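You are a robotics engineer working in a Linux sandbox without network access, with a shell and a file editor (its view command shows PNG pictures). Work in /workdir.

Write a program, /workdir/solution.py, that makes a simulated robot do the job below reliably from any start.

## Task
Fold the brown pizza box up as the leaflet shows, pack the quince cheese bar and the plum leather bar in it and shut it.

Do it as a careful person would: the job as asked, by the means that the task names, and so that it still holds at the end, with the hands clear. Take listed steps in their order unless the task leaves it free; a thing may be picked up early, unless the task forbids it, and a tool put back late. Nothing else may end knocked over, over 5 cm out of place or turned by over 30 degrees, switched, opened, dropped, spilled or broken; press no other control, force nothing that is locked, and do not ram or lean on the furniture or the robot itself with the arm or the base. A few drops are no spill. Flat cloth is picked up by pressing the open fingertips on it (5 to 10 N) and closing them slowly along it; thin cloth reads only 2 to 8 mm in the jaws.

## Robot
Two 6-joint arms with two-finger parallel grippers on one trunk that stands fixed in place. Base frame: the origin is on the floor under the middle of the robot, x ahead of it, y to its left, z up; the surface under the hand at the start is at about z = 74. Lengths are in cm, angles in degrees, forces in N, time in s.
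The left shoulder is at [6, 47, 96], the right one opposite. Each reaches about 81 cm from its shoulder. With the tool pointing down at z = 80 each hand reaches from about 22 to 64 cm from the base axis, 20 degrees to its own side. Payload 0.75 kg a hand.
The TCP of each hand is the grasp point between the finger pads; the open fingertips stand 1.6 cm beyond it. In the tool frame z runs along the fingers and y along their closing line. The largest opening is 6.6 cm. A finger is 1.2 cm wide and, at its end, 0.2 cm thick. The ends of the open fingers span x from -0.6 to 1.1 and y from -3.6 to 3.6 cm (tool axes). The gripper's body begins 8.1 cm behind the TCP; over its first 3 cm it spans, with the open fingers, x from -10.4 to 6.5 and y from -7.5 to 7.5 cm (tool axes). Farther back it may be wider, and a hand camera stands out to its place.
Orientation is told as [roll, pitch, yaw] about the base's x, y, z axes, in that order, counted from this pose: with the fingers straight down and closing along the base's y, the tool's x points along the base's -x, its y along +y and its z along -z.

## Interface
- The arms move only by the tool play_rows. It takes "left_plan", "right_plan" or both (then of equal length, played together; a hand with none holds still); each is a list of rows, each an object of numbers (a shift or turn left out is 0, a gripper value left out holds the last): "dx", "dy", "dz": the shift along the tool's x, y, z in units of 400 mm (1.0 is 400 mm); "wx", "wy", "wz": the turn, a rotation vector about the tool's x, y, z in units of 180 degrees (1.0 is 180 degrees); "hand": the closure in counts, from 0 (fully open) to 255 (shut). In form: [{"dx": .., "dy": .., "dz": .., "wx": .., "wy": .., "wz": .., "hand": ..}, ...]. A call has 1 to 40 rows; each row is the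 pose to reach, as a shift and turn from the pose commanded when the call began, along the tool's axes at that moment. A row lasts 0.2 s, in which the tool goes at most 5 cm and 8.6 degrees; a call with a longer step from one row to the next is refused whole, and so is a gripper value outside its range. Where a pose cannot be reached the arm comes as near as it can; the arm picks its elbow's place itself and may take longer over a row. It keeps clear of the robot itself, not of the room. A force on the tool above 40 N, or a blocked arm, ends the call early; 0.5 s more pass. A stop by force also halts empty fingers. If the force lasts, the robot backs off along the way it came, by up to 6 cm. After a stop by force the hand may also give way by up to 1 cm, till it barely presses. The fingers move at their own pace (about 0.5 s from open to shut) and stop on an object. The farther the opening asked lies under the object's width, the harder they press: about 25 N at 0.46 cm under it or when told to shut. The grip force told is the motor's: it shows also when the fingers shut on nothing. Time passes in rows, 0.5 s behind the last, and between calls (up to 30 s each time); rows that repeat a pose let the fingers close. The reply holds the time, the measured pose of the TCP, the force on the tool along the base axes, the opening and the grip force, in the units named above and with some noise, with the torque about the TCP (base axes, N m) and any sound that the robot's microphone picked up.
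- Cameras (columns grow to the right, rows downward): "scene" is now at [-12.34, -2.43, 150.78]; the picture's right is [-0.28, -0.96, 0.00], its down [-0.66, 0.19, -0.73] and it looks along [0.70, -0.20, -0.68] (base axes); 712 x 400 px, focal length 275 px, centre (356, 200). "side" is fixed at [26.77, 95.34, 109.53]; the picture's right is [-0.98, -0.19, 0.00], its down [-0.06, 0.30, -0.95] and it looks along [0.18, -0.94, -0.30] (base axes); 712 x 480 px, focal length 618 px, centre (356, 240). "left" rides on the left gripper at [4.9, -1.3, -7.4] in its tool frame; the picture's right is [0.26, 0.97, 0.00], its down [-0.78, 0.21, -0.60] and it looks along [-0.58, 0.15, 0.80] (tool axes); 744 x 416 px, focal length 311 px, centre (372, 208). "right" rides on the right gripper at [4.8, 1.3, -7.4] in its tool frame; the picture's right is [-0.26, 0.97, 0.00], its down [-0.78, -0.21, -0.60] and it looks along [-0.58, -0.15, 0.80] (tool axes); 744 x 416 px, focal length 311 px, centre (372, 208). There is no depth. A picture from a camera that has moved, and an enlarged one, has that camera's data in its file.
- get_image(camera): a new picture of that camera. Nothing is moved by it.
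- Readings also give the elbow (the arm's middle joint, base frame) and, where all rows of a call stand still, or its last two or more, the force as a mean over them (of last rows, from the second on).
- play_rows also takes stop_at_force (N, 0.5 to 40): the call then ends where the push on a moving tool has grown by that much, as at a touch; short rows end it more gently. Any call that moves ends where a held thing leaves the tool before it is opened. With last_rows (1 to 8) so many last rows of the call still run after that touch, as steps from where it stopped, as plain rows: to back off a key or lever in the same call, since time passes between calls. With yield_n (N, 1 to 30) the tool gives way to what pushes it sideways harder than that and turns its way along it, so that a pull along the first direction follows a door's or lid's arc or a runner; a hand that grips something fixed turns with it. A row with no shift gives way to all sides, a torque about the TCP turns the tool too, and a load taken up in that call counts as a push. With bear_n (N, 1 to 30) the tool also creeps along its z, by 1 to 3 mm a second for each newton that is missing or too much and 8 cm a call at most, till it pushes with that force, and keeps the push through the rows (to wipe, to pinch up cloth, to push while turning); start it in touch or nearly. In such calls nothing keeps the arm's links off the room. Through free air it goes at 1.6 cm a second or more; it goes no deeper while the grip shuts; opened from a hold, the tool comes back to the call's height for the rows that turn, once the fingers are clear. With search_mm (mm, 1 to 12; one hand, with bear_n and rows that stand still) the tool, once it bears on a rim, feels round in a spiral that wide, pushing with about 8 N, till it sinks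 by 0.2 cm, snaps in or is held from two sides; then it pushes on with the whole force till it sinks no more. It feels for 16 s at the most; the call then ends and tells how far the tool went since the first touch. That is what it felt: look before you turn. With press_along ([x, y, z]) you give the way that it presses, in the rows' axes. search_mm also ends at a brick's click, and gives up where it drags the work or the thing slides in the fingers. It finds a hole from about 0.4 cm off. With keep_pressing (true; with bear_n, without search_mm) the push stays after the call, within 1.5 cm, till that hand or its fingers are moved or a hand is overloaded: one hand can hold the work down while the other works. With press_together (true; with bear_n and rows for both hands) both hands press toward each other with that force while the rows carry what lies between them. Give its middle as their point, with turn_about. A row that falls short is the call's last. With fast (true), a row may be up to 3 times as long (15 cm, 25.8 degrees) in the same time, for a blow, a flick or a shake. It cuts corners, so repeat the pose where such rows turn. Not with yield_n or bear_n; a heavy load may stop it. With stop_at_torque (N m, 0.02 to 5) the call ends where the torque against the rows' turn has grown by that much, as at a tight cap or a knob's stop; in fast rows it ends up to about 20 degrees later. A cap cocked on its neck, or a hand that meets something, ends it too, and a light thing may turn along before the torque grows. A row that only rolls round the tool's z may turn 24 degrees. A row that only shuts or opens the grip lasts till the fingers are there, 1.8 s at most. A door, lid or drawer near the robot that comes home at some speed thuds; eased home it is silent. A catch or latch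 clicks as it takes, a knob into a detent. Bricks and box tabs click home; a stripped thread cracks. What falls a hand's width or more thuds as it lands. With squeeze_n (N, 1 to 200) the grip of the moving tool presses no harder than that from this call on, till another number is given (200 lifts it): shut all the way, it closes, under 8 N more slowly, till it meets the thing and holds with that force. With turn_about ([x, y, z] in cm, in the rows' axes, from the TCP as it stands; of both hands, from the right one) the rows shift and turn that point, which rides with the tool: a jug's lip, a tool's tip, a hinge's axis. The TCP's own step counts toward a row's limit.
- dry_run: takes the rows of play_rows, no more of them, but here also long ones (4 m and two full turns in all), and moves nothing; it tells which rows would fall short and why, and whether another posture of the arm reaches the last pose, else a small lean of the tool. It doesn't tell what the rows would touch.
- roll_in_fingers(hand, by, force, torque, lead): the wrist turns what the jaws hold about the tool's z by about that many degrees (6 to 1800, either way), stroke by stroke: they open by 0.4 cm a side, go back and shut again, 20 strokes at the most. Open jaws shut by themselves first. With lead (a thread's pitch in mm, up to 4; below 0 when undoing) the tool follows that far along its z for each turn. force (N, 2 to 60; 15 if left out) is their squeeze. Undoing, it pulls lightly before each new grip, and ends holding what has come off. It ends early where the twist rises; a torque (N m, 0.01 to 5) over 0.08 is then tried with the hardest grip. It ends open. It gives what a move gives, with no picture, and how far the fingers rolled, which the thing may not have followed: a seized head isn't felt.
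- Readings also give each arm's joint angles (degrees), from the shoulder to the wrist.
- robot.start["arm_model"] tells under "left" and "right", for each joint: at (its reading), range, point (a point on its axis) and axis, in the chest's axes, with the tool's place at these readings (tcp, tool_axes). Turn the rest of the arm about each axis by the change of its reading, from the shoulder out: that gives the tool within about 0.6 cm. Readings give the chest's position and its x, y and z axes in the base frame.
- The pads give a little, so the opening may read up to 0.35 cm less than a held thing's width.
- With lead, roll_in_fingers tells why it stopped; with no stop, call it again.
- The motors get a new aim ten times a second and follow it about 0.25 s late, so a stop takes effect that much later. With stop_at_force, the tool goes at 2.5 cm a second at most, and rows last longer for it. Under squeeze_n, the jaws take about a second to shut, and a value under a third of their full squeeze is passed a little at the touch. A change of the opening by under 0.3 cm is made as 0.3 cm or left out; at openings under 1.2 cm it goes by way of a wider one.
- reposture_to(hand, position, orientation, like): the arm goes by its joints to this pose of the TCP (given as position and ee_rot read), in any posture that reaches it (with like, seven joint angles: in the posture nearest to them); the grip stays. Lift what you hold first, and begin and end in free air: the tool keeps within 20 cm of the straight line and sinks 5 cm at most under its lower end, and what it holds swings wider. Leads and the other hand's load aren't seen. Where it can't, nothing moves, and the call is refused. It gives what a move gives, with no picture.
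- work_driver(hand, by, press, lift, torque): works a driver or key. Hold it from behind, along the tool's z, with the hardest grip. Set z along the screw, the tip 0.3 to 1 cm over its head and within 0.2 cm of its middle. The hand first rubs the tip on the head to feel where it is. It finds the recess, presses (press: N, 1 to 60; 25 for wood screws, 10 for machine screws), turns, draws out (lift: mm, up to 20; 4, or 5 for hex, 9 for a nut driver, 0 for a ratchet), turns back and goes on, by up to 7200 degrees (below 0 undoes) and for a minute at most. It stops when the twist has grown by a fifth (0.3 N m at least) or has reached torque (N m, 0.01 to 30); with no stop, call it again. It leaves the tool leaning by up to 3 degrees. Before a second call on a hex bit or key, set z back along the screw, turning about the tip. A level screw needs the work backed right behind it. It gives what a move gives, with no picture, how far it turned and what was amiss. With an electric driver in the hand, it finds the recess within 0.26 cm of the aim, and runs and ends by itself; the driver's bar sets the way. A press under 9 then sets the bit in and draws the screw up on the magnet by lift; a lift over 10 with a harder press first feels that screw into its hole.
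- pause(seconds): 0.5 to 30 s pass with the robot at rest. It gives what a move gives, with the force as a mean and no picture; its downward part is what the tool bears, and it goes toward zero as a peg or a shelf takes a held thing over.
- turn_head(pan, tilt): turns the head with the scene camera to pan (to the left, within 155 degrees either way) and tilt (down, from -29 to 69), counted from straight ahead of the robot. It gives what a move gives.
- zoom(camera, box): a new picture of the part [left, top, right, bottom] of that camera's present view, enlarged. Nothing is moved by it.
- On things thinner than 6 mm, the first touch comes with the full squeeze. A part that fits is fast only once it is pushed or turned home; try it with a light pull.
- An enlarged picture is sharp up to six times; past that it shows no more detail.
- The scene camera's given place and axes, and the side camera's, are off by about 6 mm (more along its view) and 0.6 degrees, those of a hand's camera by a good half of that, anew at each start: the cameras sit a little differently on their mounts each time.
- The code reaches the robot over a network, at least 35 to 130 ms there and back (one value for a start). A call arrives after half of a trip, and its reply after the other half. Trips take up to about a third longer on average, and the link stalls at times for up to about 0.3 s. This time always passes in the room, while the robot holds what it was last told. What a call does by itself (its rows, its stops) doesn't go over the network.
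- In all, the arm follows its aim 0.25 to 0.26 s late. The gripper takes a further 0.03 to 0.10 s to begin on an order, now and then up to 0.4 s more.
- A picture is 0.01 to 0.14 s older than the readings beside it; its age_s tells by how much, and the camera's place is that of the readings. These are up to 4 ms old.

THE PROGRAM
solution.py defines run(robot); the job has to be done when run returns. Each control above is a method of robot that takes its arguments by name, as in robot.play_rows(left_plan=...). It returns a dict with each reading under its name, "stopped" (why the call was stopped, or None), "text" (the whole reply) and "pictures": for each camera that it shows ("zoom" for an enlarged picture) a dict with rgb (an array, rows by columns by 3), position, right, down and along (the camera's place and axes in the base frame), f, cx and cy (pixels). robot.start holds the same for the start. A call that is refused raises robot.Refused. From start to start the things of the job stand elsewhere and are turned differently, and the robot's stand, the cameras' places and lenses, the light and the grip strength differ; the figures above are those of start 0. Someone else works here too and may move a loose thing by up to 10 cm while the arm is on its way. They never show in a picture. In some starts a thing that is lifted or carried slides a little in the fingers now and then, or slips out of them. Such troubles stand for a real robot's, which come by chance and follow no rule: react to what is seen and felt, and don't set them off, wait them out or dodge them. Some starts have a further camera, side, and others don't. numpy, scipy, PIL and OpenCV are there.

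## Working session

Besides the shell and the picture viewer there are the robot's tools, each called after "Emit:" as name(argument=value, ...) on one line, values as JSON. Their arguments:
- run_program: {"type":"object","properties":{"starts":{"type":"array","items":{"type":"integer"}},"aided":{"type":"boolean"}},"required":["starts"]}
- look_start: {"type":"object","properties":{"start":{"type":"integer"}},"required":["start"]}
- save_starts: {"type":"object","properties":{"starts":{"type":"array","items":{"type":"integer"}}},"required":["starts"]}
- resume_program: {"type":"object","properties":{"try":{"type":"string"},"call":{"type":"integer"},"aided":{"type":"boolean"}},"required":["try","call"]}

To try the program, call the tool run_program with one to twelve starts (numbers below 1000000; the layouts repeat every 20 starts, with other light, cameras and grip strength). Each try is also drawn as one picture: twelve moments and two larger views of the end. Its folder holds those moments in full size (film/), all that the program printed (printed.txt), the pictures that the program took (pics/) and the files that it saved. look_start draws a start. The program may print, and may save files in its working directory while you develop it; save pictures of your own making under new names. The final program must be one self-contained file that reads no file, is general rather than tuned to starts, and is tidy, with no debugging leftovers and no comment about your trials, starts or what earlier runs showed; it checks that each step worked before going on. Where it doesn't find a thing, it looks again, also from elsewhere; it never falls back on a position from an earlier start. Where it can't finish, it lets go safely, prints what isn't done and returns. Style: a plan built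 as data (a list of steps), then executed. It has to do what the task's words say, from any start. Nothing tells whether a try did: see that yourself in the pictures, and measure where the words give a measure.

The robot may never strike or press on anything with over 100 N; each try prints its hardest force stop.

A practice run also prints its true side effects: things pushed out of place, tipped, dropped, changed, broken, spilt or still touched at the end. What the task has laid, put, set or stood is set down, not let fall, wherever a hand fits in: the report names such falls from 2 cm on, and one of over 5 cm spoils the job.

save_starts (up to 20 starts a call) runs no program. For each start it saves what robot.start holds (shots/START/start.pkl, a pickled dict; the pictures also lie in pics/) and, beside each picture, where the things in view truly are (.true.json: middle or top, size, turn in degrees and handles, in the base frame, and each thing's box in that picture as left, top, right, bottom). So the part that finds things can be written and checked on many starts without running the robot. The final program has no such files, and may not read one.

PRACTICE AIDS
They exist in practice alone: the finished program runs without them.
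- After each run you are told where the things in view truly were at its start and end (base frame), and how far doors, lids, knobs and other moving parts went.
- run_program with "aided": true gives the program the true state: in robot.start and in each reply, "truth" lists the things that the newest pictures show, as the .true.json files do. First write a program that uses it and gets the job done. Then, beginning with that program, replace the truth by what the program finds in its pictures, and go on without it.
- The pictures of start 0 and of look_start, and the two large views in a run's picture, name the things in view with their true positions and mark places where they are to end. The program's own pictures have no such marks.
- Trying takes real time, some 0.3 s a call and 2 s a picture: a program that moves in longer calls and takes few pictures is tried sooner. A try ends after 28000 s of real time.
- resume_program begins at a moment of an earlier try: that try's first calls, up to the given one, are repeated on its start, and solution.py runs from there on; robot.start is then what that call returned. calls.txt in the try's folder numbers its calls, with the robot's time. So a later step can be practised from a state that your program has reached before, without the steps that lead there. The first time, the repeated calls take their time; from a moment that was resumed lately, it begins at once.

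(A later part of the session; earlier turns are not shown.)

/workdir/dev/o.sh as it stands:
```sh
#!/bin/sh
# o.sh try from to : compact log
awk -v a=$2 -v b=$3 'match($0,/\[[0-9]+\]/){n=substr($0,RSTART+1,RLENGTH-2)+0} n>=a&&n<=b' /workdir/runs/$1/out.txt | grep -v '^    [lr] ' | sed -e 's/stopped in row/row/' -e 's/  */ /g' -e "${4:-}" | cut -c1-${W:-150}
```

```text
truly, parts that move: brown pizza box inner wall turns from 90 (shut) to 0 (open) degrees: -0 at the start, -0 to 0.8 on the way, 0 at the end; brown pizza box left side turns from 90 (shut) to 0 (open) degrees: -0 at the start, -0 to 150.6 on the way, 84.7 at the end; brown pizza box wall top turns from 90 (shut) to 0 (open) degrees: -0 at the start, -0.3 to 1 on the way, 0 at the end; brown pizza box left back ear turns from 90 (shut) to 0 (open) degrees: 0 at the start, -32.2 to 172 on the way, 92.6 at the end; brown pizza box front wall turns from 90 (shut) to 0 (open) degrees: -0 at the start, -1.5 to 0.2 on the way, -0 at the end; brown pizza box left front ear turns from 90 (shut) to 0 (open) degrees: -0 at the start, -31.9 to 1.1 on the way, -16.3 at the end; brown pizza box back wall turns from 90 (shut) to 0 (open) degrees: -0 at the start, -0.4 to 0.4 on the way, 0 at the end; brown pizza box right front ear turns from 90 (shut) to 0 (open) degrees: -0 at the start, -40.3 to -0 on the way, -18.5 at the end
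[523] Not done: lift the end of the inner wall; turn the front ears in; roll the front wall over the ears and lock its tabs; fold the ba

start 46: the program ran to its end; ended at 1164 s after 600 calls; force stops 1, the hardest at 40 N; side effects: none; picture: runs/085_start46/film.png
truly, at the start (base frame, cm): brown pizza box middle [42.8, 10.5, 74.1], turned 11.0 degrees; quince cheese bar middle [29.0, -19.1, 74.8], turned -59.0 degrees; brown pizza box inside top [42.7, 10.7, 74.3], turned 11.0 degrees; plum leather bar middle [62.1, -18.6, 74.8], turned -123.0 degrees; brown pizza box inner wall middle [46.4, -7.1, 74.1], turned to -0.0 degrees (shut 90.0, open 0.0); brown pizza box wall top middle [45.7, -4.0, 74.1], turned to -0.0 degrees (shut 90.0, open 0.0); brown pizza box left front ear middle [34.2, -2.7, 74.1], turned to -0.0 degrees (shut 90.0, open 0.0); brown pizza box front wall middle [45.1, -0.8, 74.1], turned to -0.0 degrees (shut 90.0, open 0.0); brown pizza box left back ear middle [29.7, 19.4, 74.1], turned to 0.0 degrees (shut 90.0, open 0.0); brown pizza box left side middle [31.9, 8.3, 74.1], turned to -0.0 degrees (shut 90.0, open 0.0); brown pizza box back wall middle [40.5, 21.9, 74.1], turned to -0.0 degrees (shut 90.0, open 0.0); brown pizza box left lid wing middle [28.4, 31.1, 74.1], turned to 0.0 degrees (shut 90.0, open 0.0); brown pizza box right front ear middle [55.8, 1.7, 74.1], turned to -0.0 degrees (shut 90.0, open 0.0); brown pizza box lid middle [38.3, 32.7, 74.1], turned to 0.0 degrees (shut 90.0, open 0.0); brown pizza box right back ear middle [51.4, 23.8, 74.1], turned to 0.0 degrees (shut 90.0, open 0.0); brown pizza box right side middle [53.6, 12.7, 74.1], turned to -0.0 degrees (shut 90.0, open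 0.0)
truly, at the end (base frame, cm): brown pizza box middle [34.8, -12.3, 74.1], turned 5.0 degrees; quince cheese bar middle [38.0, -12.2, 75.1], turned 2.0 degrees; brown pizza box inside top [34.8, -12.1, 74.3], turned 5.0 degrees; plum leather bar middle [31.8, -12.3, 75.1], turned -176.0 degrees; brown pizza box wall top middle [35.5, -20.6, 80.0], turned to 84.2 degrees (shut 90.0, open 0.0); brown pizza box left front ear middle [30.3, -21.1, 77.1], turned to 89.6 degrees (shut 90.0, open 0.0); brown pizza box front wall middle [35.5, -21.0, 77.1], turned to 89.5 degrees (shut 90.0, open 0.0); brown pizza box inner wall middle [35.4, -20.2, 77.2], turned to 95.0 degrees (shut 90.0, open 0.0); brown pizza box lid flap middle [35.4, -19.8, 77.5], turned to 87.8 degrees (shut 90.0, open 0.0); brown pizza box right front ear middle [40.7, -20.2, 77.1], turned to 89.6 degrees (shut 90.0, open 0.0); brown pizza box lid middle [34.7, -11.6, 80.0], turned to 92.1 degrees (shut 90.0, open 0.0); brown pizza box left lid wing middle [27.4, -12.6, 77.7], turned to 97.5 degrees (shut 90.0, open 0.0); brown pizza box left side middle [26.6, -13.0, 77.1], turned to 89.4 degrees (shut 90.0, open 0.0); brown pizza box right lid wing middle [42.3, -11.3, 77.7], turned to 94.0 degrees (shut 90.0, open 0.0); brown pizza box right side middle [42.9, -11.6, 77.1], turned to 89.4 degrees (shut 90.0, open 0.0); brown pizza box left back ear middle [28.8, -4.5, 77.1], turned to 90.3 degrees (shut 90.0, open 0.0)
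truly, parts that move: brown pizza box inner wall turns from 90 (shut) to 0 (open) degrees: -0 at the start, -0 to 108.8 on the way, 95 at the end; brown pizza box wall top turns from 90 (shut) to 0 (open) degrees: -0 at the start, -0.3 to 96.8 on the way, 84.2 at the end; brown pizza box left front ear turns from 90 (shut) to 0 (open) degrees: -0 at the start, -30 to 172 on the way, 89.6 at the end; brown pizza box front wall turns from 90 (shut) to 0 (open) degrees: -0 at the start, -1.8 to 90.4 on the way, 89.5 at the end; brown pizza box left back ear turns from 90 (shut) to 0 (open) degrees: 0 at the start, -30.2 to 172 on the way, 90.3 at the end; brown pizza box left side turns from 90 (shut) to 0 (open) degrees: -0 at the start, -0 to 150.3 on the way, 89.4 at the end; brown pizza box back wall turns from 90 (shut) to 0 (open) degrees: -0 at the start, -2.8 to 90.5 on the way, 87.9 at the end; brown pizza box left lid wing turns from 90 (shut) to 0 (open) degrees: 0 at the start, 0 to 172 on the way, 97.5 at the end
[190] Could not fold the near side up at this go: stopped in row 29 (right hand): the force on the tool passed its limit at 40 N (the re
[600] The box is folded, packed and shut.

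start 47: the program ran to its end; ended at 1208 s after 620 calls; force stops 0; side effects: none; picture: runs/085_start47/film.png
truly, at the start (base frame, cm): brown pizza box middle [40.4, -0.6, 74.1], turned -13.0 degrees; quince cheese bar middle [22.9, -22.2, 74.8], turned 150.0 degrees; brown pizza box inside top [40.5, -0.4, 74.3], turned -13.0 degrees; plum leather bar middle [46.5, -25.1, 74.8], turned -68.0 degrees; brown pizza box left side middle [29.6, 1.8, 74.1], turned to -0.0 degrees (shut 90.0, open 0.0); brown pizza box left back ear middle [32.1, 12.8, 74.1], turned to 0.0 degrees (shut 90.0, open 0.0); brown pizza box inner wall middle [36.5, -18.2, 74.1], turned to -0.0 degrees (shut 90.0, open 0.0); brown pizza box back wall middle [43.0, 10.7, 74.1], turned to -0.0 degrees (shut 90.0, open 0.0); brown pizza box wall top middle [37.2, -15.0, 74.1], turned to -0.0 degrees (shut 90.0, open 0.0); brown pizza box right front ear middle [48.7, -14.0, 74.1], turned to -0.0 degrees (shut 90.0, open 0.0); brown pizza box front wall middle [37.9, -11.9, 74.1], turned to -0.0 degrees (shut 90.0, open 0.0); brown pizza box left front ear middle [27.2, -9.1, 74.1], turned to -0.0 degrees (shut 90.0, open 0.0); brown pizza box right side middle [51.2, -3.0, 74.1], turned to -0.0 degrees (shut 90.0, open 0.0); brown pizza box left lid wing middle [35.8, 24.0, 74.1], turned to 0.0 degrees (shut 90.0, open 0.0); brown pizza box right back ear middle [53.7, 7.9, 74.1], turned to 0.0 degrees (shut 90.0, open 0.0); brown pizza box lid middle [45.4, 21.5, 74.1], turned to 0.0 degrees (shut 90.0, open 0.0)
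truly, at the end (base frame, cm): brown pizza box middle [35.8, -12.5, 74.1], turned 5.0 degrees; quince cheese bar middle [39.0, -12.3, 75.1], turned 5.0 degrees; brown pizza box inside top [35.8, -12.3, 74.3], turned 5.0 degrees; plum leather bar middle [32.9, -12.1, 75.1], turned -175.0 degrees; brown pizza box wall top middle [36.5, -20.8, 80.0], turned to 83.9 degrees (shut 90.0, open 0.0); brown pizza box left front ear middle [31.3, -21.2, 77.1], turned to 89.6 degrees (shut 90.0, open 0.0); brown pizza box front wall middle [36.5, -21.1, 77.1], turned to 89.5 degrees (shut 90.0, open 0.0); brown pizza box lid flap middle [36.4, -20.0, 77.9], turned to 89.0 degrees (shut 90.0, open 0.0); brown pizza box inner wall middle [36.5, -20.4, 77.2], turned to 95.3 degrees (shut 90.0, open 0.0); brown pizza box right front ear middle [41.8, -20.4, 77.1], turned to 89.6 degrees (shut 90.0, open 0.0); brown pizza box lid middle [35.8, -11.8, 80.1], turned to 90.7 degrees (shut 90.0, open 0.0); brown pizza box left lid wing middle [28.5, -12.8, 77.9], turned to 97.9 degrees (shut 90.0, open 0.0); brown pizza box left side middle [27.7, -13.1, 77.1], turned to 89.1 degrees (shut 90.0, open 0.0); brown pizza box right lid wing middle [43.3, -11.6, 77.9], turned to 95.4 degrees (shut 90.0, open 0.0); brown pizza box right side middle [44.0, -11.8, 77.1], turned to 89.1 degrees (shut 90.0, open 0.0); brown pizza box left back ear middle [29.9, -4.6, 77.1], turned to 90.0 degrees (shut 90.0, open 0.0)
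truly, parts that move: brown pizza box left side turns from 90 (shut) to 0 (open) degrees: -0 at the start, -0 to 150.1 on the way, 89.1 at the end; brown pizza box left back ear turns from 90 (shut) to 0 (open) degrees: 0 at the start, -30.4 to 172 on the way, 90 at the end; brown pizza box inner wall turns from 90 (shut) to 0 (open) degrees: -0 at the start, -0 to 102.7 on the way, 95.3 at the end; brown pizza box back wall turns from 90 (shut) to 0 (open) degrees: -0 at the start, -2.9 to 90.5 on the way, 88.1 at the end; brown pizza box wall top turns from 90 (shut) to 0 (open) degrees: -0 at the start, -0.3 to 96.7 on the way, 83.9 at the end; brown pizza box right front ear turns from 90 (shut) to 0 (open) degrees: -0 at the start, -45.5 to 172 on the way, 89.6 at the end; brown pizza box front wall turns from 90 (shut) to 0 (open) degrees: -0 at the start, -1.9 to 90.4 on the way, 89.5 at the end; brown pizza box left front ear turns from 90 (shut) to 0 (open) degrees: -0 at the start, -30.2 to 172 on the way, 89.6 at the end
[122] Could not fold the far side up at this go: stopped (left hand): the held thing left the tool; the commanded pose is now the measur
[620] The box is folded, packed and shut.

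start 48: the program ran to its end; ended at 1264 s after 636 calls; force stops 1, the hardest at 40 N; side effects: none; picture: runs/085_start48/film.png
truly, at the start (base frame, cm): brown pizza box middle [26.9, 13.7, 74.1], turned 16.0 degrees; quince cheese bar middle [39.1, -27.9, 74.8], turned 62.0 degrees; brown pizza box inside top [26.8, 13.9, 74.3], turned 16.0 degrees; plum leather bar middle [40.9, -17.2, 74.8], turned -83.0 degrees; brown pizza box front wall middle [30.0, 2.6, 74.1], turned to -0.0 degrees (shut 90.0, open 0.0); brown pizza box right front ear middle [40.5, 5.9, 74.1], turned to -0.0 degrees (shut 90.0, open 0.0); brown pizza box wall top middle [30.9, -0.5, 74.1], turned to -0.0 degrees (shut 90.0, open 0.0); brown pizza box inner wall middle [31.7, -3.6, 74.1], turned to -0.0 degrees (shut 90.0, open 0.0); brown pizza box right side middle [37.5, 16.7, 74.1], turned to -0.0 degrees (shut 90.0, open 0.0); brown pizza box left front ear middle [19.3, -0.1, 74.1], turned to -0.0 degrees (shut 90.0, open 0.0); brown pizza box left side middle [16.2, 10.8, 74.1], turned to -0.0 degrees (shut 90.0, open 0.0); brown pizza box right back ear middle [34.5, 27.6, 74.1], turned to 0.0 degrees (shut 90.0, open 0.0); brown pizza box back wall middle [23.8, 24.9, 74.1], turned to -0.0 degrees (shut 90.0, open 0.0); pizza box leaflet middle [66.2, 7.8, 87.3], turned -82.0 degrees; brown pizza box left back ear middle [13.2, 21.6, 74.1], turned to 0.0 degrees (shut 90.0, open 0.0); brown pizza box lid middle [20.8, 35.5, 74.1], turned to 0.0 degrees (shut 90.0, open 0.0)
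truly, at the end (base frame, cm): brown pizza box middle [35.3, -12.8, 74.1], turned 6.0 degrees; quince cheese bar middle [38.4, -12.3, 75.1], turned -175.0 degrees; brown pizza box inside top [35.3, -12.6, 74.3], turned 6.0 degrees; plum leather bar middle [32.6, -12.4, 75.1], turned 5.0 degrees; brown pizza box wall top middle [36.2, -21.1, 80.0], turned to 82.3 degrees (shut 90.0, open 0.0); brown pizza box left front ear middle [31.0, -21.6, 77.1], turned to 89.6 degrees (shut 90.0, open 0.0); brown pizza box front wall middle [36.2, -21.4, 77.1], turned to 89.6 degrees (shut 90.0, open 0.0); brown pizza box lid flap middle [36.1, -20.3, 77.8], turned to 88.7 degrees (shut 90.0, open 0.0); brown pizza box inner wall middle [36.1, -20.7, 77.2], turned to 96.9 degrees (shut 90.0, open 0.0); brown pizza box right front ear middle [41.4, -20.5, 77.1], turned to 89.6 degrees (shut 90.0, open 0.0); brown pizza box lid middle [35.3, -12.1, 80.1], turned to 91.0 degrees (shut 90.0, open 0.0); brown pizza box left lid wing middle [27.9, -13.2, 77.9], turned to 97.2 degrees (shut 90.0, open 0.0); brown pizza box left side middle [27.2, -13.6, 77.1], turned to 89.3 degrees (shut 90.0, open 0.0); brown pizza box right lid wing middle [42.9, -11.7, 77.8], turned to 92.9 degrees (shut 90.0, open 0.0); brown pizza box right side middle [43.5, -12.0, 77.1], turned to 89.3 degrees (shut 90.0, open 0.0); brown pizza box left back ear middle [29.3, -5.1, 77.1], turned to 90.9 degrees (shut 90.0, open 0.0)
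truly, parts that move: brown pizza box front wall turns from 90 (shut) to 0 (open) degrees: -0 at the start, -2.8 to 90.4 on the way, 89.6 at the end; brown pizza box right front ear turns from 90 (shut) to 0 (open) degrees: -0 at the start, -36.6 to 172 on the way, 89.6 at the end; brown pizza box wall top turns from 90 (shut) to 0 (open) degrees: -0 at the start, -0.2 to 96.2 on the way, 82.3 at the end; brown pizza box inner wall turns from 90 (shut) to 0 (open) degrees: -0 at the start, -0 to 104.9 on the way, 96.9 at the end; brown pizza box right side turns from 90 (shut) to 0 (open) degrees: -0 at the start, -0 to 151.7 on the way, 89.3 at the end; brown pizza box left front ear turns from 90 (shut) to 0 (open) degrees: -0 at the start, -29.8 to 172 on the way, 89.6 at the end; brown pizza box left side turns from 90 (shut) to 0 (open) degrees: -0 at the start, -0 to 150.3 on the way, 89.3 at the end; brown pizza box right back ear turns from 90 (shut) to 0 (open) degrees: 0 at the start, -36.9 to 172 on the way, 90.9 at the end
[233] Could not fold the near side up at this go: stopped in row 30 (right hand): the force on the tool passed its limit at 40 N (the re
[636] The box is folded, packed and shut.

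start 49: the program ran to its end; ended at 1182 s after 619 calls; force stops 0; side effects: none; picture: runs/085_start49/film.png
truly, at the start (base frame, cm): brown pizza box middle [30.3, 10.4, 74.1], turned -27.0 degrees; quince cheese bar middle [61.7, -12.6, 74.8], turned -15.0 degrees; brown pizza box inside top [30.4, 10.5, 74.3], turned -27.0 degrees; plum leather bar middle [28.6, -20.2, 74.8], turned 46.0 degrees; brown pizza box back wall middle [35.6, 20.7, 74.1], turned to -0.0 degrees (shut 90.0, open 0.0); brown pizza box right side middle [40.2, 5.4, 74.1], turned to -0.0 degrees (shut 90.0, open 0.0); brown pizza box left side middle [20.5, 15.4, 74.1], turned to -0.0 degrees (shut 90.0, open 0.0); brown pizza box right back ear middle [45.3, 15.4, 74.1], turned to 0.0 degrees (shut 90.0, open 0.0); brown pizza box left back ear middle [25.6, 25.4, 74.1], turned to 0.0 degrees (shut 90.0, open 0.0); brown pizza box front wall middle [25.1, 0.0, 74.1], turned to -0.0 degrees (shut 90.0, open 0.0); brown pizza box right front ear middle [35.1, -4.7, 74.1], turned to -0.0 degrees (shut 90.0, open 0.0); brown pizza box wall top middle [23.7, -2.8, 74.1], turned to -0.0 degrees (shut 90.0, open 0.0); brown pizza box left front ear middle [15.4, 5.3, 74.1], turned to -0.0 degrees (shut 90.0, open 0.0); brown pizza box inner wall middle [22.2, -5.7, 74.1], turned to -0.0 degrees (shut 90.0, open 0.0); brown pizza box lid middle [40.5, 30.6, 74.1], turned to 0.0 degrees (shut 90.0, open 0.0); brown pizza box right lid wing middle [49.6, 26.4, 74.1], turned to 0.0 degrees (shut 90.0, open 0.0)
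truly, at the end (base frame, cm): brown pizza box middle [34.2, -13.4, 74.1], turned 4.0 degrees; quince cheese bar middle [37.3, -12.9, 75.1], turned -176.0 degrees; brown pizza box inside top [34.2, -13.2, 74.3], turned 4.0 degrees; plum leather bar middle [31.3, -13.8, 75.1], turned -176.0 degrees; brown pizza box wall top middle [34.8, -21.7, 80.0], turned to 84.1 degrees (shut 90.0, open 0.0); brown pizza box left front ear middle [29.6, -22.1, 77.1], turned to 89.6 degrees (shut 90.0, open 0.0); brown pizza box front wall middle [34.9, -22.0, 77.1], turned to 89.5 degrees (shut 90.0, open 0.0); brown pizza box inner wall middle [34.8, -21.3, 77.2], turned to 95.2 degrees (shut 90.0, open 0.0); brown pizza box lid flap middle [34.8, -20.9, 77.4], turned to 88.0 degrees (shut 90.0, open 0.0); brown pizza box right front ear middle [40.1, -21.3, 77.1], turned to 89.6 degrees (shut 90.0, open 0.0); brown pizza box lid middle [34.2, -12.7, 79.9], turned to 92.0 degrees (shut 90.0, open 0.0); brown pizza box left lid wing middle [26.6, -13.6, 77.7], turned to 92.6 degrees (shut 90.0, open 0.0); brown pizza box left side middle [26.1, -14.0, 77.1], turned to 89.3 degrees (shut 90.0, open 0.0); brown pizza box right lid wing middle [41.7, -12.5, 77.7], turned to 95.6 degrees (shut 90.0, open 0.0); brown pizza box right side middle [42.4, -12.8, 77.1], turned to 89.3 degrees (shut 90.0, open 0.0); brown pizza box left back ear middle [28.4, -5.5, 77.1], turned to 90.2 degrees (shut 90.0, open 0.0)
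truly, parts that move: brown pizza box back wall turns from 90 (shut) to 0 (open) degrees: -0 at the start, -2.5 to 90.4 on the way, 88.2 at the end; brown pizza box right side turns from 90 (shut) to 0 (open) degrees: -0 at the start, -0 to 154 on the way, 89.3 at the end; brown pizza box left side turns from 90 (shut) to 0 (open) degrees: -0 at the start, -0 to 150.4 on the way, 89.3 at the end; brown pizza box right back ear turns from 90 (shut) to 0 (open) degrees: 0 at the start, -44.6 to 172 on the way, 90.4 at the end; brown pizza box left back ear turns from 90 (shut) to 0 (open) degrees: 0 at the start, -30.7 to 172 on the way, 90.2 at the end; brown pizza box front wall turns from 90 (shut) to 0 (open) degrees: -0 at the start, -1.2 to 90.4 on the way, 89.5 at the end; brown pizza box right front ear turns from 90 (shut) to 0 (open) degrees: -0 at the start, -44.3 to 172 on the way, 89.6 at the end; brown pizza box wall top turns from 90 (shut) to 0 (open) degrees: -0 at the start, -0.3 to 96.2 on the way, 84.1 at the end
[619] The box is folded, packed and shut.

start 51: the program ran to its end; ended at 1363 s after 699 calls; force stops 1, the hardest at 47 N; side effects: none; picture: runs/085_start51/film.png
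truly, at the start (base frame, cm): brown pizza box middle [37.1, 17.1, 74.1], turned 18.0 degrees; quince cheese bar middle [40.9, -15.6, 74.8], turned -92.0 degrees; brown pizza box inside top [37.1, 17.2, 74.3], turned 18.0 degrees; plum leather bar middle [51.7, -4.3, 74.8], turned 145.0 degrees; brown pizza box right side middle [47.7, 20.4, 74.1], turned to -0.0 degrees (shut 90.0, open 0.0); brown pizza box right back ear middle [44.2, 31.2, 74.1], turned to 0.0 degrees (shut 90.0, open 0.0); brown pizza box back wall middle [33.6, 28.1, 74.1], turned to -0.0 degrees (shut 90.0, open 0.0); brown pizza box right front ear middle [51.1, 9.7, 74.1], turned to -0.0 degrees (shut 90.0, open 0.0); brown pizza box right lid wing middle [39.6, 42.0, 74.1], turned to 0.0 degrees (shut 90.0, open 0.0); brown pizza box front wall middle [40.6, 6.1, 74.1], turned to -0.0 degrees (shut 90.0, open 0.0); brown pizza box lid middle [30.3, 38.6, 74.1], turned to 0.0 degrees (shut 90.0, open 0.0); brown pizza box left side middle [26.6, 13.7, 74.1], turned to -0.0 degrees (shut 90.0, open 0.0); brown pizza box left back ear middle [23.2, 24.5, 74.1], turned to 0.0 degrees (shut 90.0, open 0.0); brown pizza box wall top middle [41.6, 3.0, 74.1], turned to -0.0 degrees (shut 90.0, open 0.0); pizza box leaflet middle [71.9, 35.5, 87.3], turned -88.0 degrees; brown pizza box inner wall middle [42.6, -0.1, 74.1], turned to -0.0 degrees (shut 90.0, open 0.0)
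truly, at the end (base frame, cm): brown pizza box middle [35.9, -12.1, 74.1], turned 5.0 degrees; quince cheese bar middle [39.0, -11.3, 75.1], turned 7.0 degrees; brown pizza box inside top [35.8, -12.0, 74.3], turned 5.0 degrees; plum leather bar middle [33.1, -12.0, 75.1], turned -174.0 degrees; brown pizza box wall top middle [36.6, -20.5, 80.0], turned to 83.2 degrees (shut 90.0, open 0.0); brown pizza box left front ear middle [31.4, -20.9, 77.1], turned to 89.6 degrees (shut 90.0, open 0.0); brown pizza box lid flap middle [36.5, -19.6, 78.1], turned to 89.5 degrees (shut 90.0, open 0.0); brown pizza box front wall middle [36.6, -20.8, 77.1], turned to 89.6 degrees (shut 90.0, open 0.0); brown pizza box inner wall middle [36.6, -20.1, 77.2], turned to 96.0 degrees (shut 90.0, open 0.0); brown pizza box right front ear middle [41.8, -20.0, 77.1], turned to 89.6 degrees (shut 90.0, open 0.0); brown pizza box left lid wing middle [28.4, -12.5, 78.0], turned to 97.0 degrees (shut 90.0, open 0.0); brown pizza box lid middle [35.8, -11.4, 80.3], turned to 90.0 degrees (shut 90.0, open 0.0); brown pizza box left side middle [27.7, -12.9, 77.1], turned to 89.3 degrees (shut 90.0, open 0.0); brown pizza box right lid wing middle [43.3, -11.2, 78.0], turned to 94.4 degrees (shut 90.0, open 0.0); brown pizza box right side middle [44.0, -11.4, 77.1], turned to 89.3 degrees (shut 90.0, open 0.0); brown pizza box left back ear middle [29.9, -4.4, 77.1], turned to 91.1 degrees (shut 90.0, open 0.0)
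truly, parts that move: brown pizza box right side turns from 90 (shut) to 0 (open) degrees: -0 at the start, -0 to 151 on the way, 89.3 at the end; brown pizza box right back ear turns from 90 (shut) to 0 (open) degrees: 0 at the start, -34 to 172 on the way, 91 at the end; brown pizza box back wall turns from 90 (shut) to 0 (open) degrees: -0 at the start, -2.4 to 90.5 on the way, 87.8 at the end; brown pizza box right front ear turns from 90 (shut) to 0 (open) degrees: -0 at the start, -33.8 to 172 on the way, 89.6 at the end; brown pizza box right lid wing turns from 90 (shut) to 0 (open) degrees: 0 at the start, 0 to 172 on the way, 94.4 at the end; brown pizza box front wall turns from 90 (shut) to 0 (open) degrees: -0 at the start, -1.8 to 90.4 on the way, 89.6 at the end; brown pizza box lid turns from 90 (shut) to 0 (open) degrees: 0 at the start, -1.7 to 90.7 on the way, 90 at the end; brown pizza box left side turns from 90 (shut) to 0 (open) degrees: -0 at the start, -0 to 150.8 on the way, 89.3 at the end
[77] Could not move the bars out of the way at this go: the quince cheese bar is not between the fingers
[637] Could not pack the quince cheese bar at this go: the quince cheese bar is not between the fingers
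[699] The box is folded, packed and shut.

start 52: the program ran to its end; ended at 1261 s after 638 calls; force stops 0; side effects: none; picture: runs/085_start52/film.png
truly, at the start (base frame, cm): brown pizza box middle [36.0, 9.9, 74.1], turned -25.0 degrees; quince cheese bar middle [43.2, -14.2, 74.8], turned 40.0 degrees; brown pizza box inside top [36.0, 10.1, 74.3], turned -25.0 degrees; plum leather bar middle [56.2, -13.2, 74.8], turned 14.0 degrees; brown pizza box inner wall middle [28.3, -6.3, 74.1], turned to -0.0 degrees (shut 90.0, open 0.0); brown pizza box wall top middle [29.6, -3.5, 74.1], turned to -0.0 degrees (shut 90.0, open 0.0); brown pizza box right front ear middle [41.1, -5.0, 74.1], turned to -0.0 degrees (shut 90.0, open 0.0); brown pizza box front wall middle [31.0, -0.5, 74.1], turned to -0.0 degrees (shut 90.0, open 0.0); brown pizza box left side middle [26.0, 14.7, 74.1], turned to -0.0 degrees (shut 90.0, open 0.0); brown pizza box left front ear middle [21.2, 4.5, 74.1], turned to -0.0 degrees (shut 90.0, open 0.0); brown pizza box right side middle [46.0, 5.2, 74.1], turned to -0.0 degrees (shut 90.0, open 0.0); brown pizza box left back ear middle [30.8, 24.8, 74.1], turned to 0.0 degrees (shut 90.0, open 0.0); brown pizza box back wall middle [40.9, 20.4, 74.1], turned to -0.0 degrees (shut 90.0, open 0.0); brown pizza box right back ear middle [50.8, 15.4, 74.1], turned to 0.0 degrees (shut 90.0, open 0.0); brown pizza box left lid wing middle [36.8, 35.0, 74.1], turned to 0.0 degrees (shut 90.0, open 0.0); brown pizza box lid middle [45.6, 30.4, 74.1], turned to 0.0 degrees (shut 90.0, open 0.0)
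truly, at the end (base frame, cm): brown pizza box middle [35.9, -12.7, 74.1], turned 3.0 degrees; quince cheese bar middle [39.3, -12.2, 75.1], turned -174.0 degrees; brown pizza box inside top [35.8, -12.5, 74.3], turned 3.0 degrees; plum leather bar middle [33.1, -12.9, 75.1], turned 4.0 degrees; brown pizza box wall top middle [36.4, -21.0, 80.0], turned to 80.9 degrees (shut 90.0, open 0.0); brown pizza box left front ear middle [31.1, -21.3, 77.1], turned to 89.6 degrees (shut 90.0, open 0.0); brown pizza box front wall middle [36.4, -21.4, 77.1], turned to 89.6 degrees (shut 90.0, open 0.0); brown pizza box lid flap middle [36.3, -20.2, 77.7], turned to 88.3 degrees (shut 90.0, open 0.0); brown pizza box inner wall middle [36.3, -20.7, 77.2], turned to 98.3 degrees (shut 90.0, open 0.0); brown pizza box right front ear middle [41.6, -20.7, 77.1], turned to 89.6 degrees (shut 90.0, open 0.0); brown pizza box lid middle [35.8, -12.0, 80.0], turned to 91.5 degrees (shut 90.0, open 0.0); brown pizza box left lid wing middle [28.2, -12.8, 77.8], turned to 92.3 degrees (shut 90.0, open 0.0); brown pizza box left side middle [27.7, -13.2, 77.1], turned to 89.3 degrees (shut 90.0, open 0.0); brown pizza box right lid wing middle [43.3, -11.9, 77.8], turned to 95.4 degrees (shut 90.0, open 0.0); brown pizza box right side middle [44.0, -12.2, 77.1], turned to 89.3 degrees (shut 90.0, open 0.0); brown pizza box left back ear middle [30.1, -4.7, 77.1], turned to 90.2 degrees (shut 90.0, open 0.0)
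truly, parts that move: brown pizza box inner wall turns from 90 (shut) to 0 (open) degrees: -0 at the start, -0 to 104.4 on the way, 98.3 at the end; brown pizza box wall top turns from 90 (shut) to 0 (open) degrees: -0 at the start, -0.2 to 96.2 on the way, 80.9 at the end; brown pizza box right front ear turns from 90 (shut) to 0 (open) degrees: -0 at the start, -32.5 to 172 on the way, 89.6 at the end; brown pizza box front wall turns from 90 (shut) to 0 (open) degrees: -0 at the start, -2.4 to 90.8 on the way, 89.6 at the end; brown pizza box left side turns from 90 (shut) to 0 (open) degrees: -0 at the start, -0 to 149.8 on the way, 89.3 at the end; brown pizza box left front ear turns from 90 (shut) to 0 (open) degrees: -0 at the start, -29.6 to 172 on the way, 89.6 at the end; brown pizza box right side turns from 90 (shut) to 0 (open) degrees: -0 at the start, -0 to 150.6 on the way, 89.3 at the end; brown pizza box left back ear turns from 90 (shut) to 0 (open) degrees: 0 at the start, -29.8 to 172 on the way, 90.2 at the end
[638] The box is folded, packed and shut.

start 55: the program ran to its end; ended at 1217 s after 652 calls; force stops 0; side effects: none; picture: runs/085_start55/film.png
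truly, at the start (base frame, cm): brown pizza box middle [36.3, 11.7, 74.1], turned 7.0 degrees; quince cheese bar middle [29.8, -12.3, 74.8], turned -104.0 degrees; brown pizza box inside top [36.3, 11.9, 74.3], turned 7.0 degrees; plum leather bar middle [49.9, -21.0, 74.8], turned 31.0 degrees; brown pizza box left side middle [25.3, 10.3, 74.1], turned to -0.0 degrees (shut 90.0, open 0.0); brown pizza box back wall middle [34.8, 23.2, 74.1], turned to -0.0 degrees (shut 90.0, open 0.0); brown pizza box left back ear middle [23.9, 21.5, 74.1], turned to 0.0 degrees (shut 90.0, open 0.0); brown pizza box inner wall middle [38.6, -6.1, 74.1], turned to -0.0 degrees (shut 90.0, open 0.0); brown pizza box wall top middle [38.2, -3.0, 74.1], turned to -0.0 degrees (shut 90.0, open 0.0); brown pizza box right side middle [47.3, 13.2, 74.1], turned to -0.0 degrees (shut 90.0, open 0.0); brown pizza box front wall middle [37.8, 0.3, 74.1], turned to -0.0 degrees (shut 90.0, open 0.0); brown pizza box left front ear middle [26.8, -0.8, 74.1], turned to -0.0 degrees (shut 90.0, open 0.0); brown pizza box right back ear middle [45.8, 24.3, 74.1], turned to 0.0 degrees (shut 90.0, open 0.0); brown pizza box lid middle [33.4, 34.2, 74.1], turned to 0.0 degrees (shut 90.0, open 0.0); brown pizza box right front ear middle [48.7, 2.0, 74.1], turned to -0.0 degrees (shut 90.0, open 0.0); brown pizza box left lid wing middle [23.5, 33.3, 74.1], turned to 0.0 degrees (shut 90.0, open 0.0)
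truly, at the end (base frame, cm): brown pizza box middle [35.4, -12.3, 74.1], turned 5.0 degrees; quince cheese bar middle [38.4, -11.8, 75.1], turned -176.0 degrees; brown pizza box inside top [35.3, -12.1, 74.3], turned 5.0 degrees; plum leather bar middle [32.4, -12.4, 75.1], turned 5.0 degrees; brown pizza box wall top middle [36.1, -20.6, 80.0], turned to 83.0 degrees (shut 90.0, open 0.0); brown pizza box left front ear middle [30.9, -21.1, 77.1], turned to 89.6 degrees (shut 90.0, open 0.0); brown pizza box front wall middle [36.1, -21.0, 77.1], turned to 89.6 degrees (shut 90.0, open 0.0); brown pizza box lid flap middle [36.0, -19.8, 77.7], turned to 88.3 degrees (shut 90.0, open 0.0); brown pizza box inner wall middle [36.1, -20.3, 77.2], turned to 96.2 degrees (shut 90.0, open 0.0); brown pizza box right front ear middle [41.3, -20.1, 77.1], turned to 89.6 degrees (shut 90.0, open 0.0); brown pizza box lid middle [35.3, -11.6, 80.0], turned to 91.5 degrees (shut 90.0, open 0.0); brown pizza box left lid wing middle [27.7, -12.7, 77.8], turned to 90.8 degrees (shut 90.0, open 0.0); brown pizza box left side middle [27.2, -13.1, 77.1], turned to 89.2 degrees (shut 90.0, open 0.0); brown pizza box right lid wing middle [43.1, -11.3, 77.8], turned to 88.1 degrees (shut 90.0, open 0.0); brown pizza box right side middle [43.5, -11.6, 77.1], turned to 89.2 degrees (shut 90.0, open 0.0); brown pizza box left back ear middle [29.4, -4.5, 77.1], turned to 89.8 degrees (shut 90.0, open 0.0)
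truly, parts that move: brown pizza box left side turns from 90 (shut) to 0 (open) degrees: -0 at the start, -0 to 149.7 on the way, 89.2 at the end; brown pizza box back wall turns from 90 (shut) to 0 (open) degrees: -0 at the start, -2.9 to 90.5 on the way, 87.9 at the end; brown pizza box left back ear turns from 90 (shut) to 0 (open) degrees: 0 at the start, -28.8 to 172 on the way, 89.8 at the end; brown pizza box inner wall turns from 90 (shut) to 0 (open) degrees: -0 at the start, -0 to 104.3 on the way, 96.2 at the end; brown pizza box wall top turns from 90 (shut) to 0 (open) degrees: -0 at the start, -0.3 to 96.6 on the way, 83 at the end; brown pizza box right side turns from 90 (shut) to 0 (open) degrees: -0 at the start, -0 to 152.9 on the way, 89.2 at the end; brown pizza box front wall turns from 90 (shut) to 0 (open) degrees: -0 at the start, -2 to 90.3 on the way, 89.6 at the end; brown pizza box left front ear turns from 90 (shut) to 0 (open) degrees: -0 at the start, -28.7 to 172 on the way, 89.6 at the end
[652] The box is folded, packed and shut.

start 56: the program ran to its end; ended at 1189 s after 616 calls; force stops 2, the hardest at 44 N; side effects: none; picture: runs/085_start56/film.png
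truly, at the start (base frame, cm): brown pizza box middle [32.2, 7.8, 74.1], turned 18.0 degrees; quince cheese bar middle [57.9, -11.2, 74.8], turned -58.0 degrees; brown pizza box inside top [32.1, 8.0, 74.3], turned 18.0 degrees; plum leather bar middle [41.0, -17.9, 74.8], turned -20.0 degrees; brown pizza box inner wall middle [37.7, -9.4, 74.1], turned to -0.0 degrees (shut 90.0, open 0.0); brown pizza box wall top middle [36.7, -6.3, 74.1], turned to -0.0 degrees (shut 90.0, open 0.0); brown pizza box front wall middle [35.7, -3.2, 74.1], turned to -0.0 degrees (shut 90.0, open 0.0); brown pizza box left front ear middle [25.1, -6.3, 74.1], turned to -0.0 degrees (shut 90.0, open 0.0); brown pizza box right front ear middle [46.2, 0.5, 74.1], turned to -0.0 degrees (shut 90.0, open 0.0); brown pizza box back wall middle [28.6, 18.8, 74.1], turned to -0.0 degrees (shut 90.0, open 0.0); brown pizza box left back ear middle [18.2, 15.1, 74.1], turned to 0.0 degrees (shut 90.0, open 0.0); brown pizza box left side middle [21.6, 4.4, 74.1], turned to -0.0 degrees (shut 90.0, open 0.0); brown pizza box right back ear middle [39.2, 21.9, 74.1], turned to 0.0 degrees (shut 90.0, open 0.0); brown pizza box right side middle [42.7, 11.2, 74.1], turned to -0.0 degrees (shut 90.0, open 0.0); brown pizza box lid middle [25.2, 29.3, 74.1], turned to 0.0 degrees (shut 90.0, open 0.0); brown pizza box left lid wing middle [15.7, 26.6, 74.1], turned to 0.0 degrees (shut 90.0, open 0.0)
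truly, at the end (base frame, cm): brown pizza box middle [35.7, -13.4, 74.1], turned 3.0 degrees; quince cheese bar middle [38.7, -13.2, 75.1], turned 4.0 degrees; brown pizza box inside top [35.7, -13.2, 74.3], turned 3.0 degrees; plum leather bar middle [32.9, -13.5, 75.1], turned 2.0 degrees; brown pizza box wall top middle [36.1, -21.7, 80.0], turned to 80.5 degrees (shut 90.0, open 0.0); brown pizza box left front ear middle [30.9, -22.0, 77.1], turned to 89.6 degrees (shut 90.0, open 0.0); brown pizza box front wall middle [36.2, -22.1, 77.1], turned to 89.6 degrees (shut 90.0, open 0.0); brown pizza box lid flap middle [36.1, -20.9, 77.9], turned to 88.9 degrees (shut 90.0, open 0.0); brown pizza box inner wall middle [36.1, -21.3, 77.2], turned to 98.7 degrees (shut 90.0, open 0.0); brown pizza box right front ear middle [41.4, -21.4, 77.1], turned to 89.6 degrees (shut 90.0, open 0.0); brown pizza box lid middle [35.7, -12.7, 80.1], turned to 90.8 degrees (shut 90.0, open 0.0); brown pizza box left lid wing middle [28.2, -13.5, 77.9], turned to 96.4 degrees (shut 90.0, open 0.0); brown pizza box left side middle [27.5, -13.8, 77.1], turned to 89.1 degrees (shut 90.0, open 0.0); brown pizza box right lid wing middle [43.2, -12.7, 77.9], turned to 93.9 degrees (shut 90.0, open 0.0); brown pizza box right side middle [43.9, -13.0, 77.1], turned to 89.1 degrees (shut 90.0, open 0.0); brown pizza box left back ear middle [30.0, -5.3, 77.1], turned to 89.7 degrees (shut 90.0, open 0.0)
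truly, parts that move: brown pizza box inner wall turns from 90 (shut) to 0 (open) degrees: -0 at the start, -0 to 105.9 on the way, 98.7 at the end; brown pizza box wall top turns from 90 (shut) to 0 (open) degrees: -0 at the start, -0.3 to 88 on the way, 80.5 at the end; brown pizza box front wall turns from 90 (shut) to 0 (open) degrees: -0 at the start, -1.4 to 90.4 on the way, 89.6 at the end; brown pizza box left front ear turns from 90 (shut) to 0 (open) degrees: -0 at the start, -28.9 to 172 on the way, 89.6 at the end; brown pizza box right front ear turns from 90 (shut) to 0 (open) degrees: -0 at the start, -32.8 to 172 on the way, 89.6 at the end; brown pizza box back wall turns from 90 (shut) to 0 (open) degrees: -0 at the start, -2.4 to 90.4 on the way, 87.8 at the end; brown pizza box left back ear turns from 90 (shut) to 0 (open) degrees: 0 at the start, -29.1 to 172 on the way, 89.7 at the end; brown pizza box left side turns from 90 (shut) to 0 (open) degrees: -0 at the start, -0 to 149.8 on the way, 89.1 at the end
[616] The box is folded, packed and shut.

start 57: the program ran to its end; ended at 1220 s after 609 calls; force stops 1, the hardest at 47 N; side effects: none; picture: runs/085_start57/film.png
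truly, at the start (base frame, cm): brown pizza box middle [30.2, 8.2, 74.1], turned 9.0 degrees; quince cheese bar middle [28.9, -15.8, 74.8], turned -88.0 degrees; brown pizza box inside top [30.2, 8.4, 74.3], turned 9.0 degrees; plum leather bar middle [44.4, -15.1, 74.8], turned 90.0 degrees; brown pizza box inner wall middle [33.1, -9.6, 74.1], turned to -0.0 degrees (shut 90.0, open 0.0); brown pizza box right side middle [41.1, 10.0, 74.1], turned to -0.0 degrees (shut 90.0, open 0.0); brown pizza box wall top middle [32.6, -6.4, 74.1], turned to -0.0 degrees (shut 90.0, open 0.0); brown pizza box back wall middle [28.3, 19.6, 74.1], turned to -0.0 degrees (shut 90.0, open 0.0); brown pizza box right back ear middle [39.3, 21.1, 74.1], turned to 0.0 degrees (shut 90.0, open 0.0); brown pizza box front wall middle [32.0, -3.2, 74.1], turned to -0.0 degrees (shut 90.0, open 0.0); brown pizza box left side middle [19.3, 6.4, 74.1], turned to -0.0 degrees (shut 90.0, open 0.0); brown pizza box right front ear middle [42.9, -1.1, 74.1], turned to -0.0 degrees (shut 90.0, open 0.0); brown pizza box left front ear middle [21.1, -4.7, 74.1], turned to -0.0 degrees (shut 90.0, open 0.0); brown pizza box left back ear middle [17.5, 17.6, 74.1], turned to 0.0 degrees (shut 90.0, open 0.0); brown pizza box lid middle [26.6, 30.6, 74.1], turned to 0.0 degrees (shut 90.0, open 0.0); brown pizza box right lid wing middle [36.3, 32.5, 74.1], turned to 0.0 degrees (shut 90.0, open 0.0)
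truly, at the end (base frame, cm): brown pizza box middle [35.1, -13.0, 74.1], turned 3.0 degrees; quince cheese bar middle [38.5, -12.4, 75.1], turned 4.0 degrees; brown pizza box inside top [35.1, -12.8, 74.3], turned 3.0 degrees; plum leather bar middle [32.4, -12.7, 75.1], turned 2.0 degrees; brown pizza box wall top middle [35.5, -21.3, 80.0], turned to 83.5 degrees (shut 90.0, open 0.0); brown pizza box left front ear middle [30.3, -21.6, 77.1], turned to 89.6 degrees (shut 90.0, open 0.0); brown pizza box front wall middle [35.5, -21.7, 77.1], turned to 89.5 degrees (shut 90.0, open 0.0); brown pizza box lid flap middle [35.5, -20.5, 77.7], turned to 88.6 degrees (shut 90.0, open 0.0); brown pizza box inner wall middle [35.5, -21.0, 77.2], turned to 95.7 degrees (shut 90.0, open 0.0); brown pizza box right front ear middle [40.8, -21.1, 77.1], turned to 89.6 degrees (shut 90.0, open 0.0); brown pizza box lid middle [35.1, -12.3, 80.1], turned to 91.2 degrees (shut 90.0, open 0.0); brown pizza box left lid wing middle [27.7, -13.0, 77.8], turned to 97.1 degrees (shut 90.0, open 0.0); brown pizza box left side middle [27.0, -13.4, 77.1], turned to 89.2 degrees (shut 90.0, open 0.0); brown pizza box right lid wing middle [42.7, -12.3, 77.8], turned to 93.5 degrees (shut 90.0, open 0.0); brown pizza box right side middle [43.3, -12.6, 77.1], turned to 89.2 degrees (shut 90.0, open 0.0); pizza box leaflet middle [63.3, 35.4, 87.3], turned -74.0 degrees
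truly, parts that move: brown pizza box inner wall turns from 90 (shut) to 0 (open) degrees: -0 at the start, -0 to 104.5 on the way, 95.7 at the end; brown pizza box right side turns from 90 (shut) to 0 (open) degrees: -0 at the start, -0 to 152.6 on the way, 89.2 at the end; brown pizza box wall top turns from 90 (shut) to 0 (open) degrees: -0 at the start, -0.3 to 97.2 on the way, 83.5 at the end; brown pizza box back wall turns from 90 (shut) to 0 (open) degrees: -0 at the start, -2.8 to 90.5 on the way, 88.1 at the end; brown pizza box right back ear turns from 90 (shut) to 0 (open) degrees: 0 at the start, -40.3 to 172 on the way, 91.7 at the end; brown pizza box front wall turns from 90 (shut) to 0 (open) degrees: -0 at the start, -2.3 to 90.4 on the way, 89.5 at the end; brown pizza box left side turns from 90 (shut) to 0 (open) degrees: -0 at the start, -0 to 150.4 on the way, 89.2 at the end; brown pizza box right front ear turns from 90 (shut) to 0 (open) degrees: -0 at the start, -40 to 172 on the way, 89.6 at the end
[249] Could not fold the near side up at this go: stopped in row 4 (right hand): the force on the tool passed its limit at 47 N (the rea
[609] The box is folded, packed and shut.
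```

```bash
cd /workdir
cp dev/job.py tmp/job_085.py; W=175 sh dev/o.sh 085_start44 380 999 's/[FN]BE=[0-9]*//g' | grep -v "^ bar"; grep cal runs/085_start44/out.txt
```

```text
 [382] look 39.0,-3.7,8.3 err 0.0,0.1,-0.0 mis 0.000 NS=40
== [382] fold the near side up t=638 | -19 FFE=-18 FaS=88 NS=40 @39.8,-3.8 8 t0
 [391] bite r:e 0.1,-0.2,0.0 F -1,-0,14 o5.42 | -19 FFE=-18 FaS=88 NS=43 @39.7,-3.9 8 t0
 [392] fold r:e 0.1,-0.3,-0.3 F -11,-2,28 o3.26 | -19 FFE=-18 FaS=88 NS=110 @39.7,-4.0 8 t0
 [396] look 39.1,-3.8,8.3 err 0.0,0.1,0.0 mis 0.000 NS=56
== [396] fold the near side up t=668 | -19 FFE=-18 FaS=88 NS=56 @40.0,-3.9 8 t0
 [409] crushed 0 a149 t39 r:e 1.0,-1.2,-0.5 F -12,-4,25 o0.0 | -19 FFE=-18 FaS=88 -32 NFE=-32 NS=151 @40.0,-3.9 8 t0
 [414] look 39.2,-3.8,8.4 err 0.0,0.1,0.1 mis 0.000 NS=83 NFE=-16 -16
== [414] turn the back ears in t=702 | -19 FFE=-18 FaS=88 -16 NFE=-16 NS=84 @40.0,-3.9 8 t0
 [420] dragged l:e 0.1,0.5,-0.0 F 7,-7,1 o6.59 r:e -0.7,0.5,0.0 F 8,4,-4 o6.58 | -19 FFE=-18 FaS=88 -16 NFE=-16 NS=84 @36.7,0.7 1 t0
 [424] look 35.8,0.7,1.4 err 0.0,0.1,0.0 mis 0.000 
 [435] twisted l:e 0.1,-0.1,0.0 F -6,10,2 o0.2 | -19 FFE=-18 FaS=88  NFE=-16 NS=90 @36.7,0.7 1 t0
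 [443] twisted l:e -0.0,-0.0,-0.1 F -14,16,3 o0.2 |  FFE=-18 FaS=90  NFE=-16 NS=85 @36.6,0.7 1 t0
 [448] look 35.7,0.6,1.5 err 0.0,0.1,0.0 mis 0.000  
== [448] turn the back ears in t=773 |  FFE=-18 FaS=89  NFE=-16 NS=85 @36.6,0.6 1 t0
 [458] clamped l:e 0.1,0.1,-0.2 F 7,-9,0 o0.7 |  FFE=-18 FaS=89  NFE=-16 NS=91 @36.6,0.6 1 t0
 [465] clamped l:e -0.0,0.2,-0.1 F -13,12,5 o0.67 |  FFE=-18 FaS=88  NFE=-16 NS=85 @36.6,0.6 1 t0
 [470] look 35.7,0.6,1.6 err 0.0,0.1,-0.0 mis 0.000  
== [470] lift the end of the inner wall t=818 |  FFE=-18 FaS=89  NFE=-16 NS=85 @36.5,0.6 1 t0
 [479] bite r:e -0.0,-0.2,0.0 F 2,0,17 o5.5 |  FFE=-18 FaS=89  NFE=-16 NS=85 @36.5,0.5 1 t0
 [480] fold r:e -0.1,-0.2,-0.1 F -7,-13,18 o5.06 |  FFE=-18 FaS=89  NFE=-16 NS=85 @36.5,0.4 1 t0
 [484] look 35.7,0.9,1.9 err 0.0,0.1,0.0 mis 0.000 IW=1
== [484] lift the end of the inner wall t=849 |  FFE=-18 FaS=89  NFE=-16 NS=85 @36.5,0.9 2 t0
 [493] bite r:e -0.1,-0.3,0.0 F -7,-7,12 o5.42 |  FFE=-18 FaS=89  NFE=-16 NS=85 @36.6,0.7 1 t0
 [494] fold r:e 0.0,-0.3,-0.2 F -6,-14,16 o5.12 |  FFE=-18 FaS=89  NFE=-16 NS=85 @36.6,0.7 1 t0
 [498] look 35.4,1.3,2.6 err 0.0,0.1,-0.1 mis 0.000 IW=1
== [498] lift the end of the inner wall t=880 |  FFE=-18 FaS=89  NFE=-16 NS=85 @36.3,1.2 2 t0
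 [507] bite r:e 0.1,-0.1,0.0 F -7,-7,15 o5.8 |  FFE=-18 FaS=89  NFE=-16 NS=85 @36.2,1.1 2 t0
 [508] fold r:e 0.1,-0.1,-0.1 F -8,-14,18 o5.13 |  FFE=-18 FaS=89  NFE=-16 NS=85 @36.3,1.0 2 t0
 [512] look 35.4,1.5,2.8 err 0.1,0.1,-0.1 mis 0.000 IW=1
== [512] lift the end of the inner wall t=912 |  FFE=-18 FaS=89  NFE=-16 NS=85 @36.2,1.4 3 t0
 [518] bite r:e -0.0,-0.2,0.0 F -4,-4,12 o5.61 |  FFE=-18 FaS=89  NFE=-16 NS=85 @36.2,1.2 3 t0
 [519] fold r:e -0.1,-0.2,-0.1 F -9,-15,17 o5.13 |  FFE=-18 FaS=89  NFE=-16 NS=85 @36.2,1.2 2 t0
 [523] look 35.4,1.6,3.0 err 0.0,0.1,-0.1 mis 0.000 IW=1
Not done: lift the end of the inner wall; turn the front ears in; roll the front wall over the ears and lock its tabs; fold the back wall up; fold the near wing; fold the far 
  cal 20 pose [ 42.61   7.47 -13.58] [ 43.55   7.47 -13.93] rms [0.13 0.05 0.05 0.08 0.21 0.15] -0.1,0.0,0.1,-0.3,2.2,-0.3 0.6,0.4,-0.7,-0.8,1.8,-1.8
```

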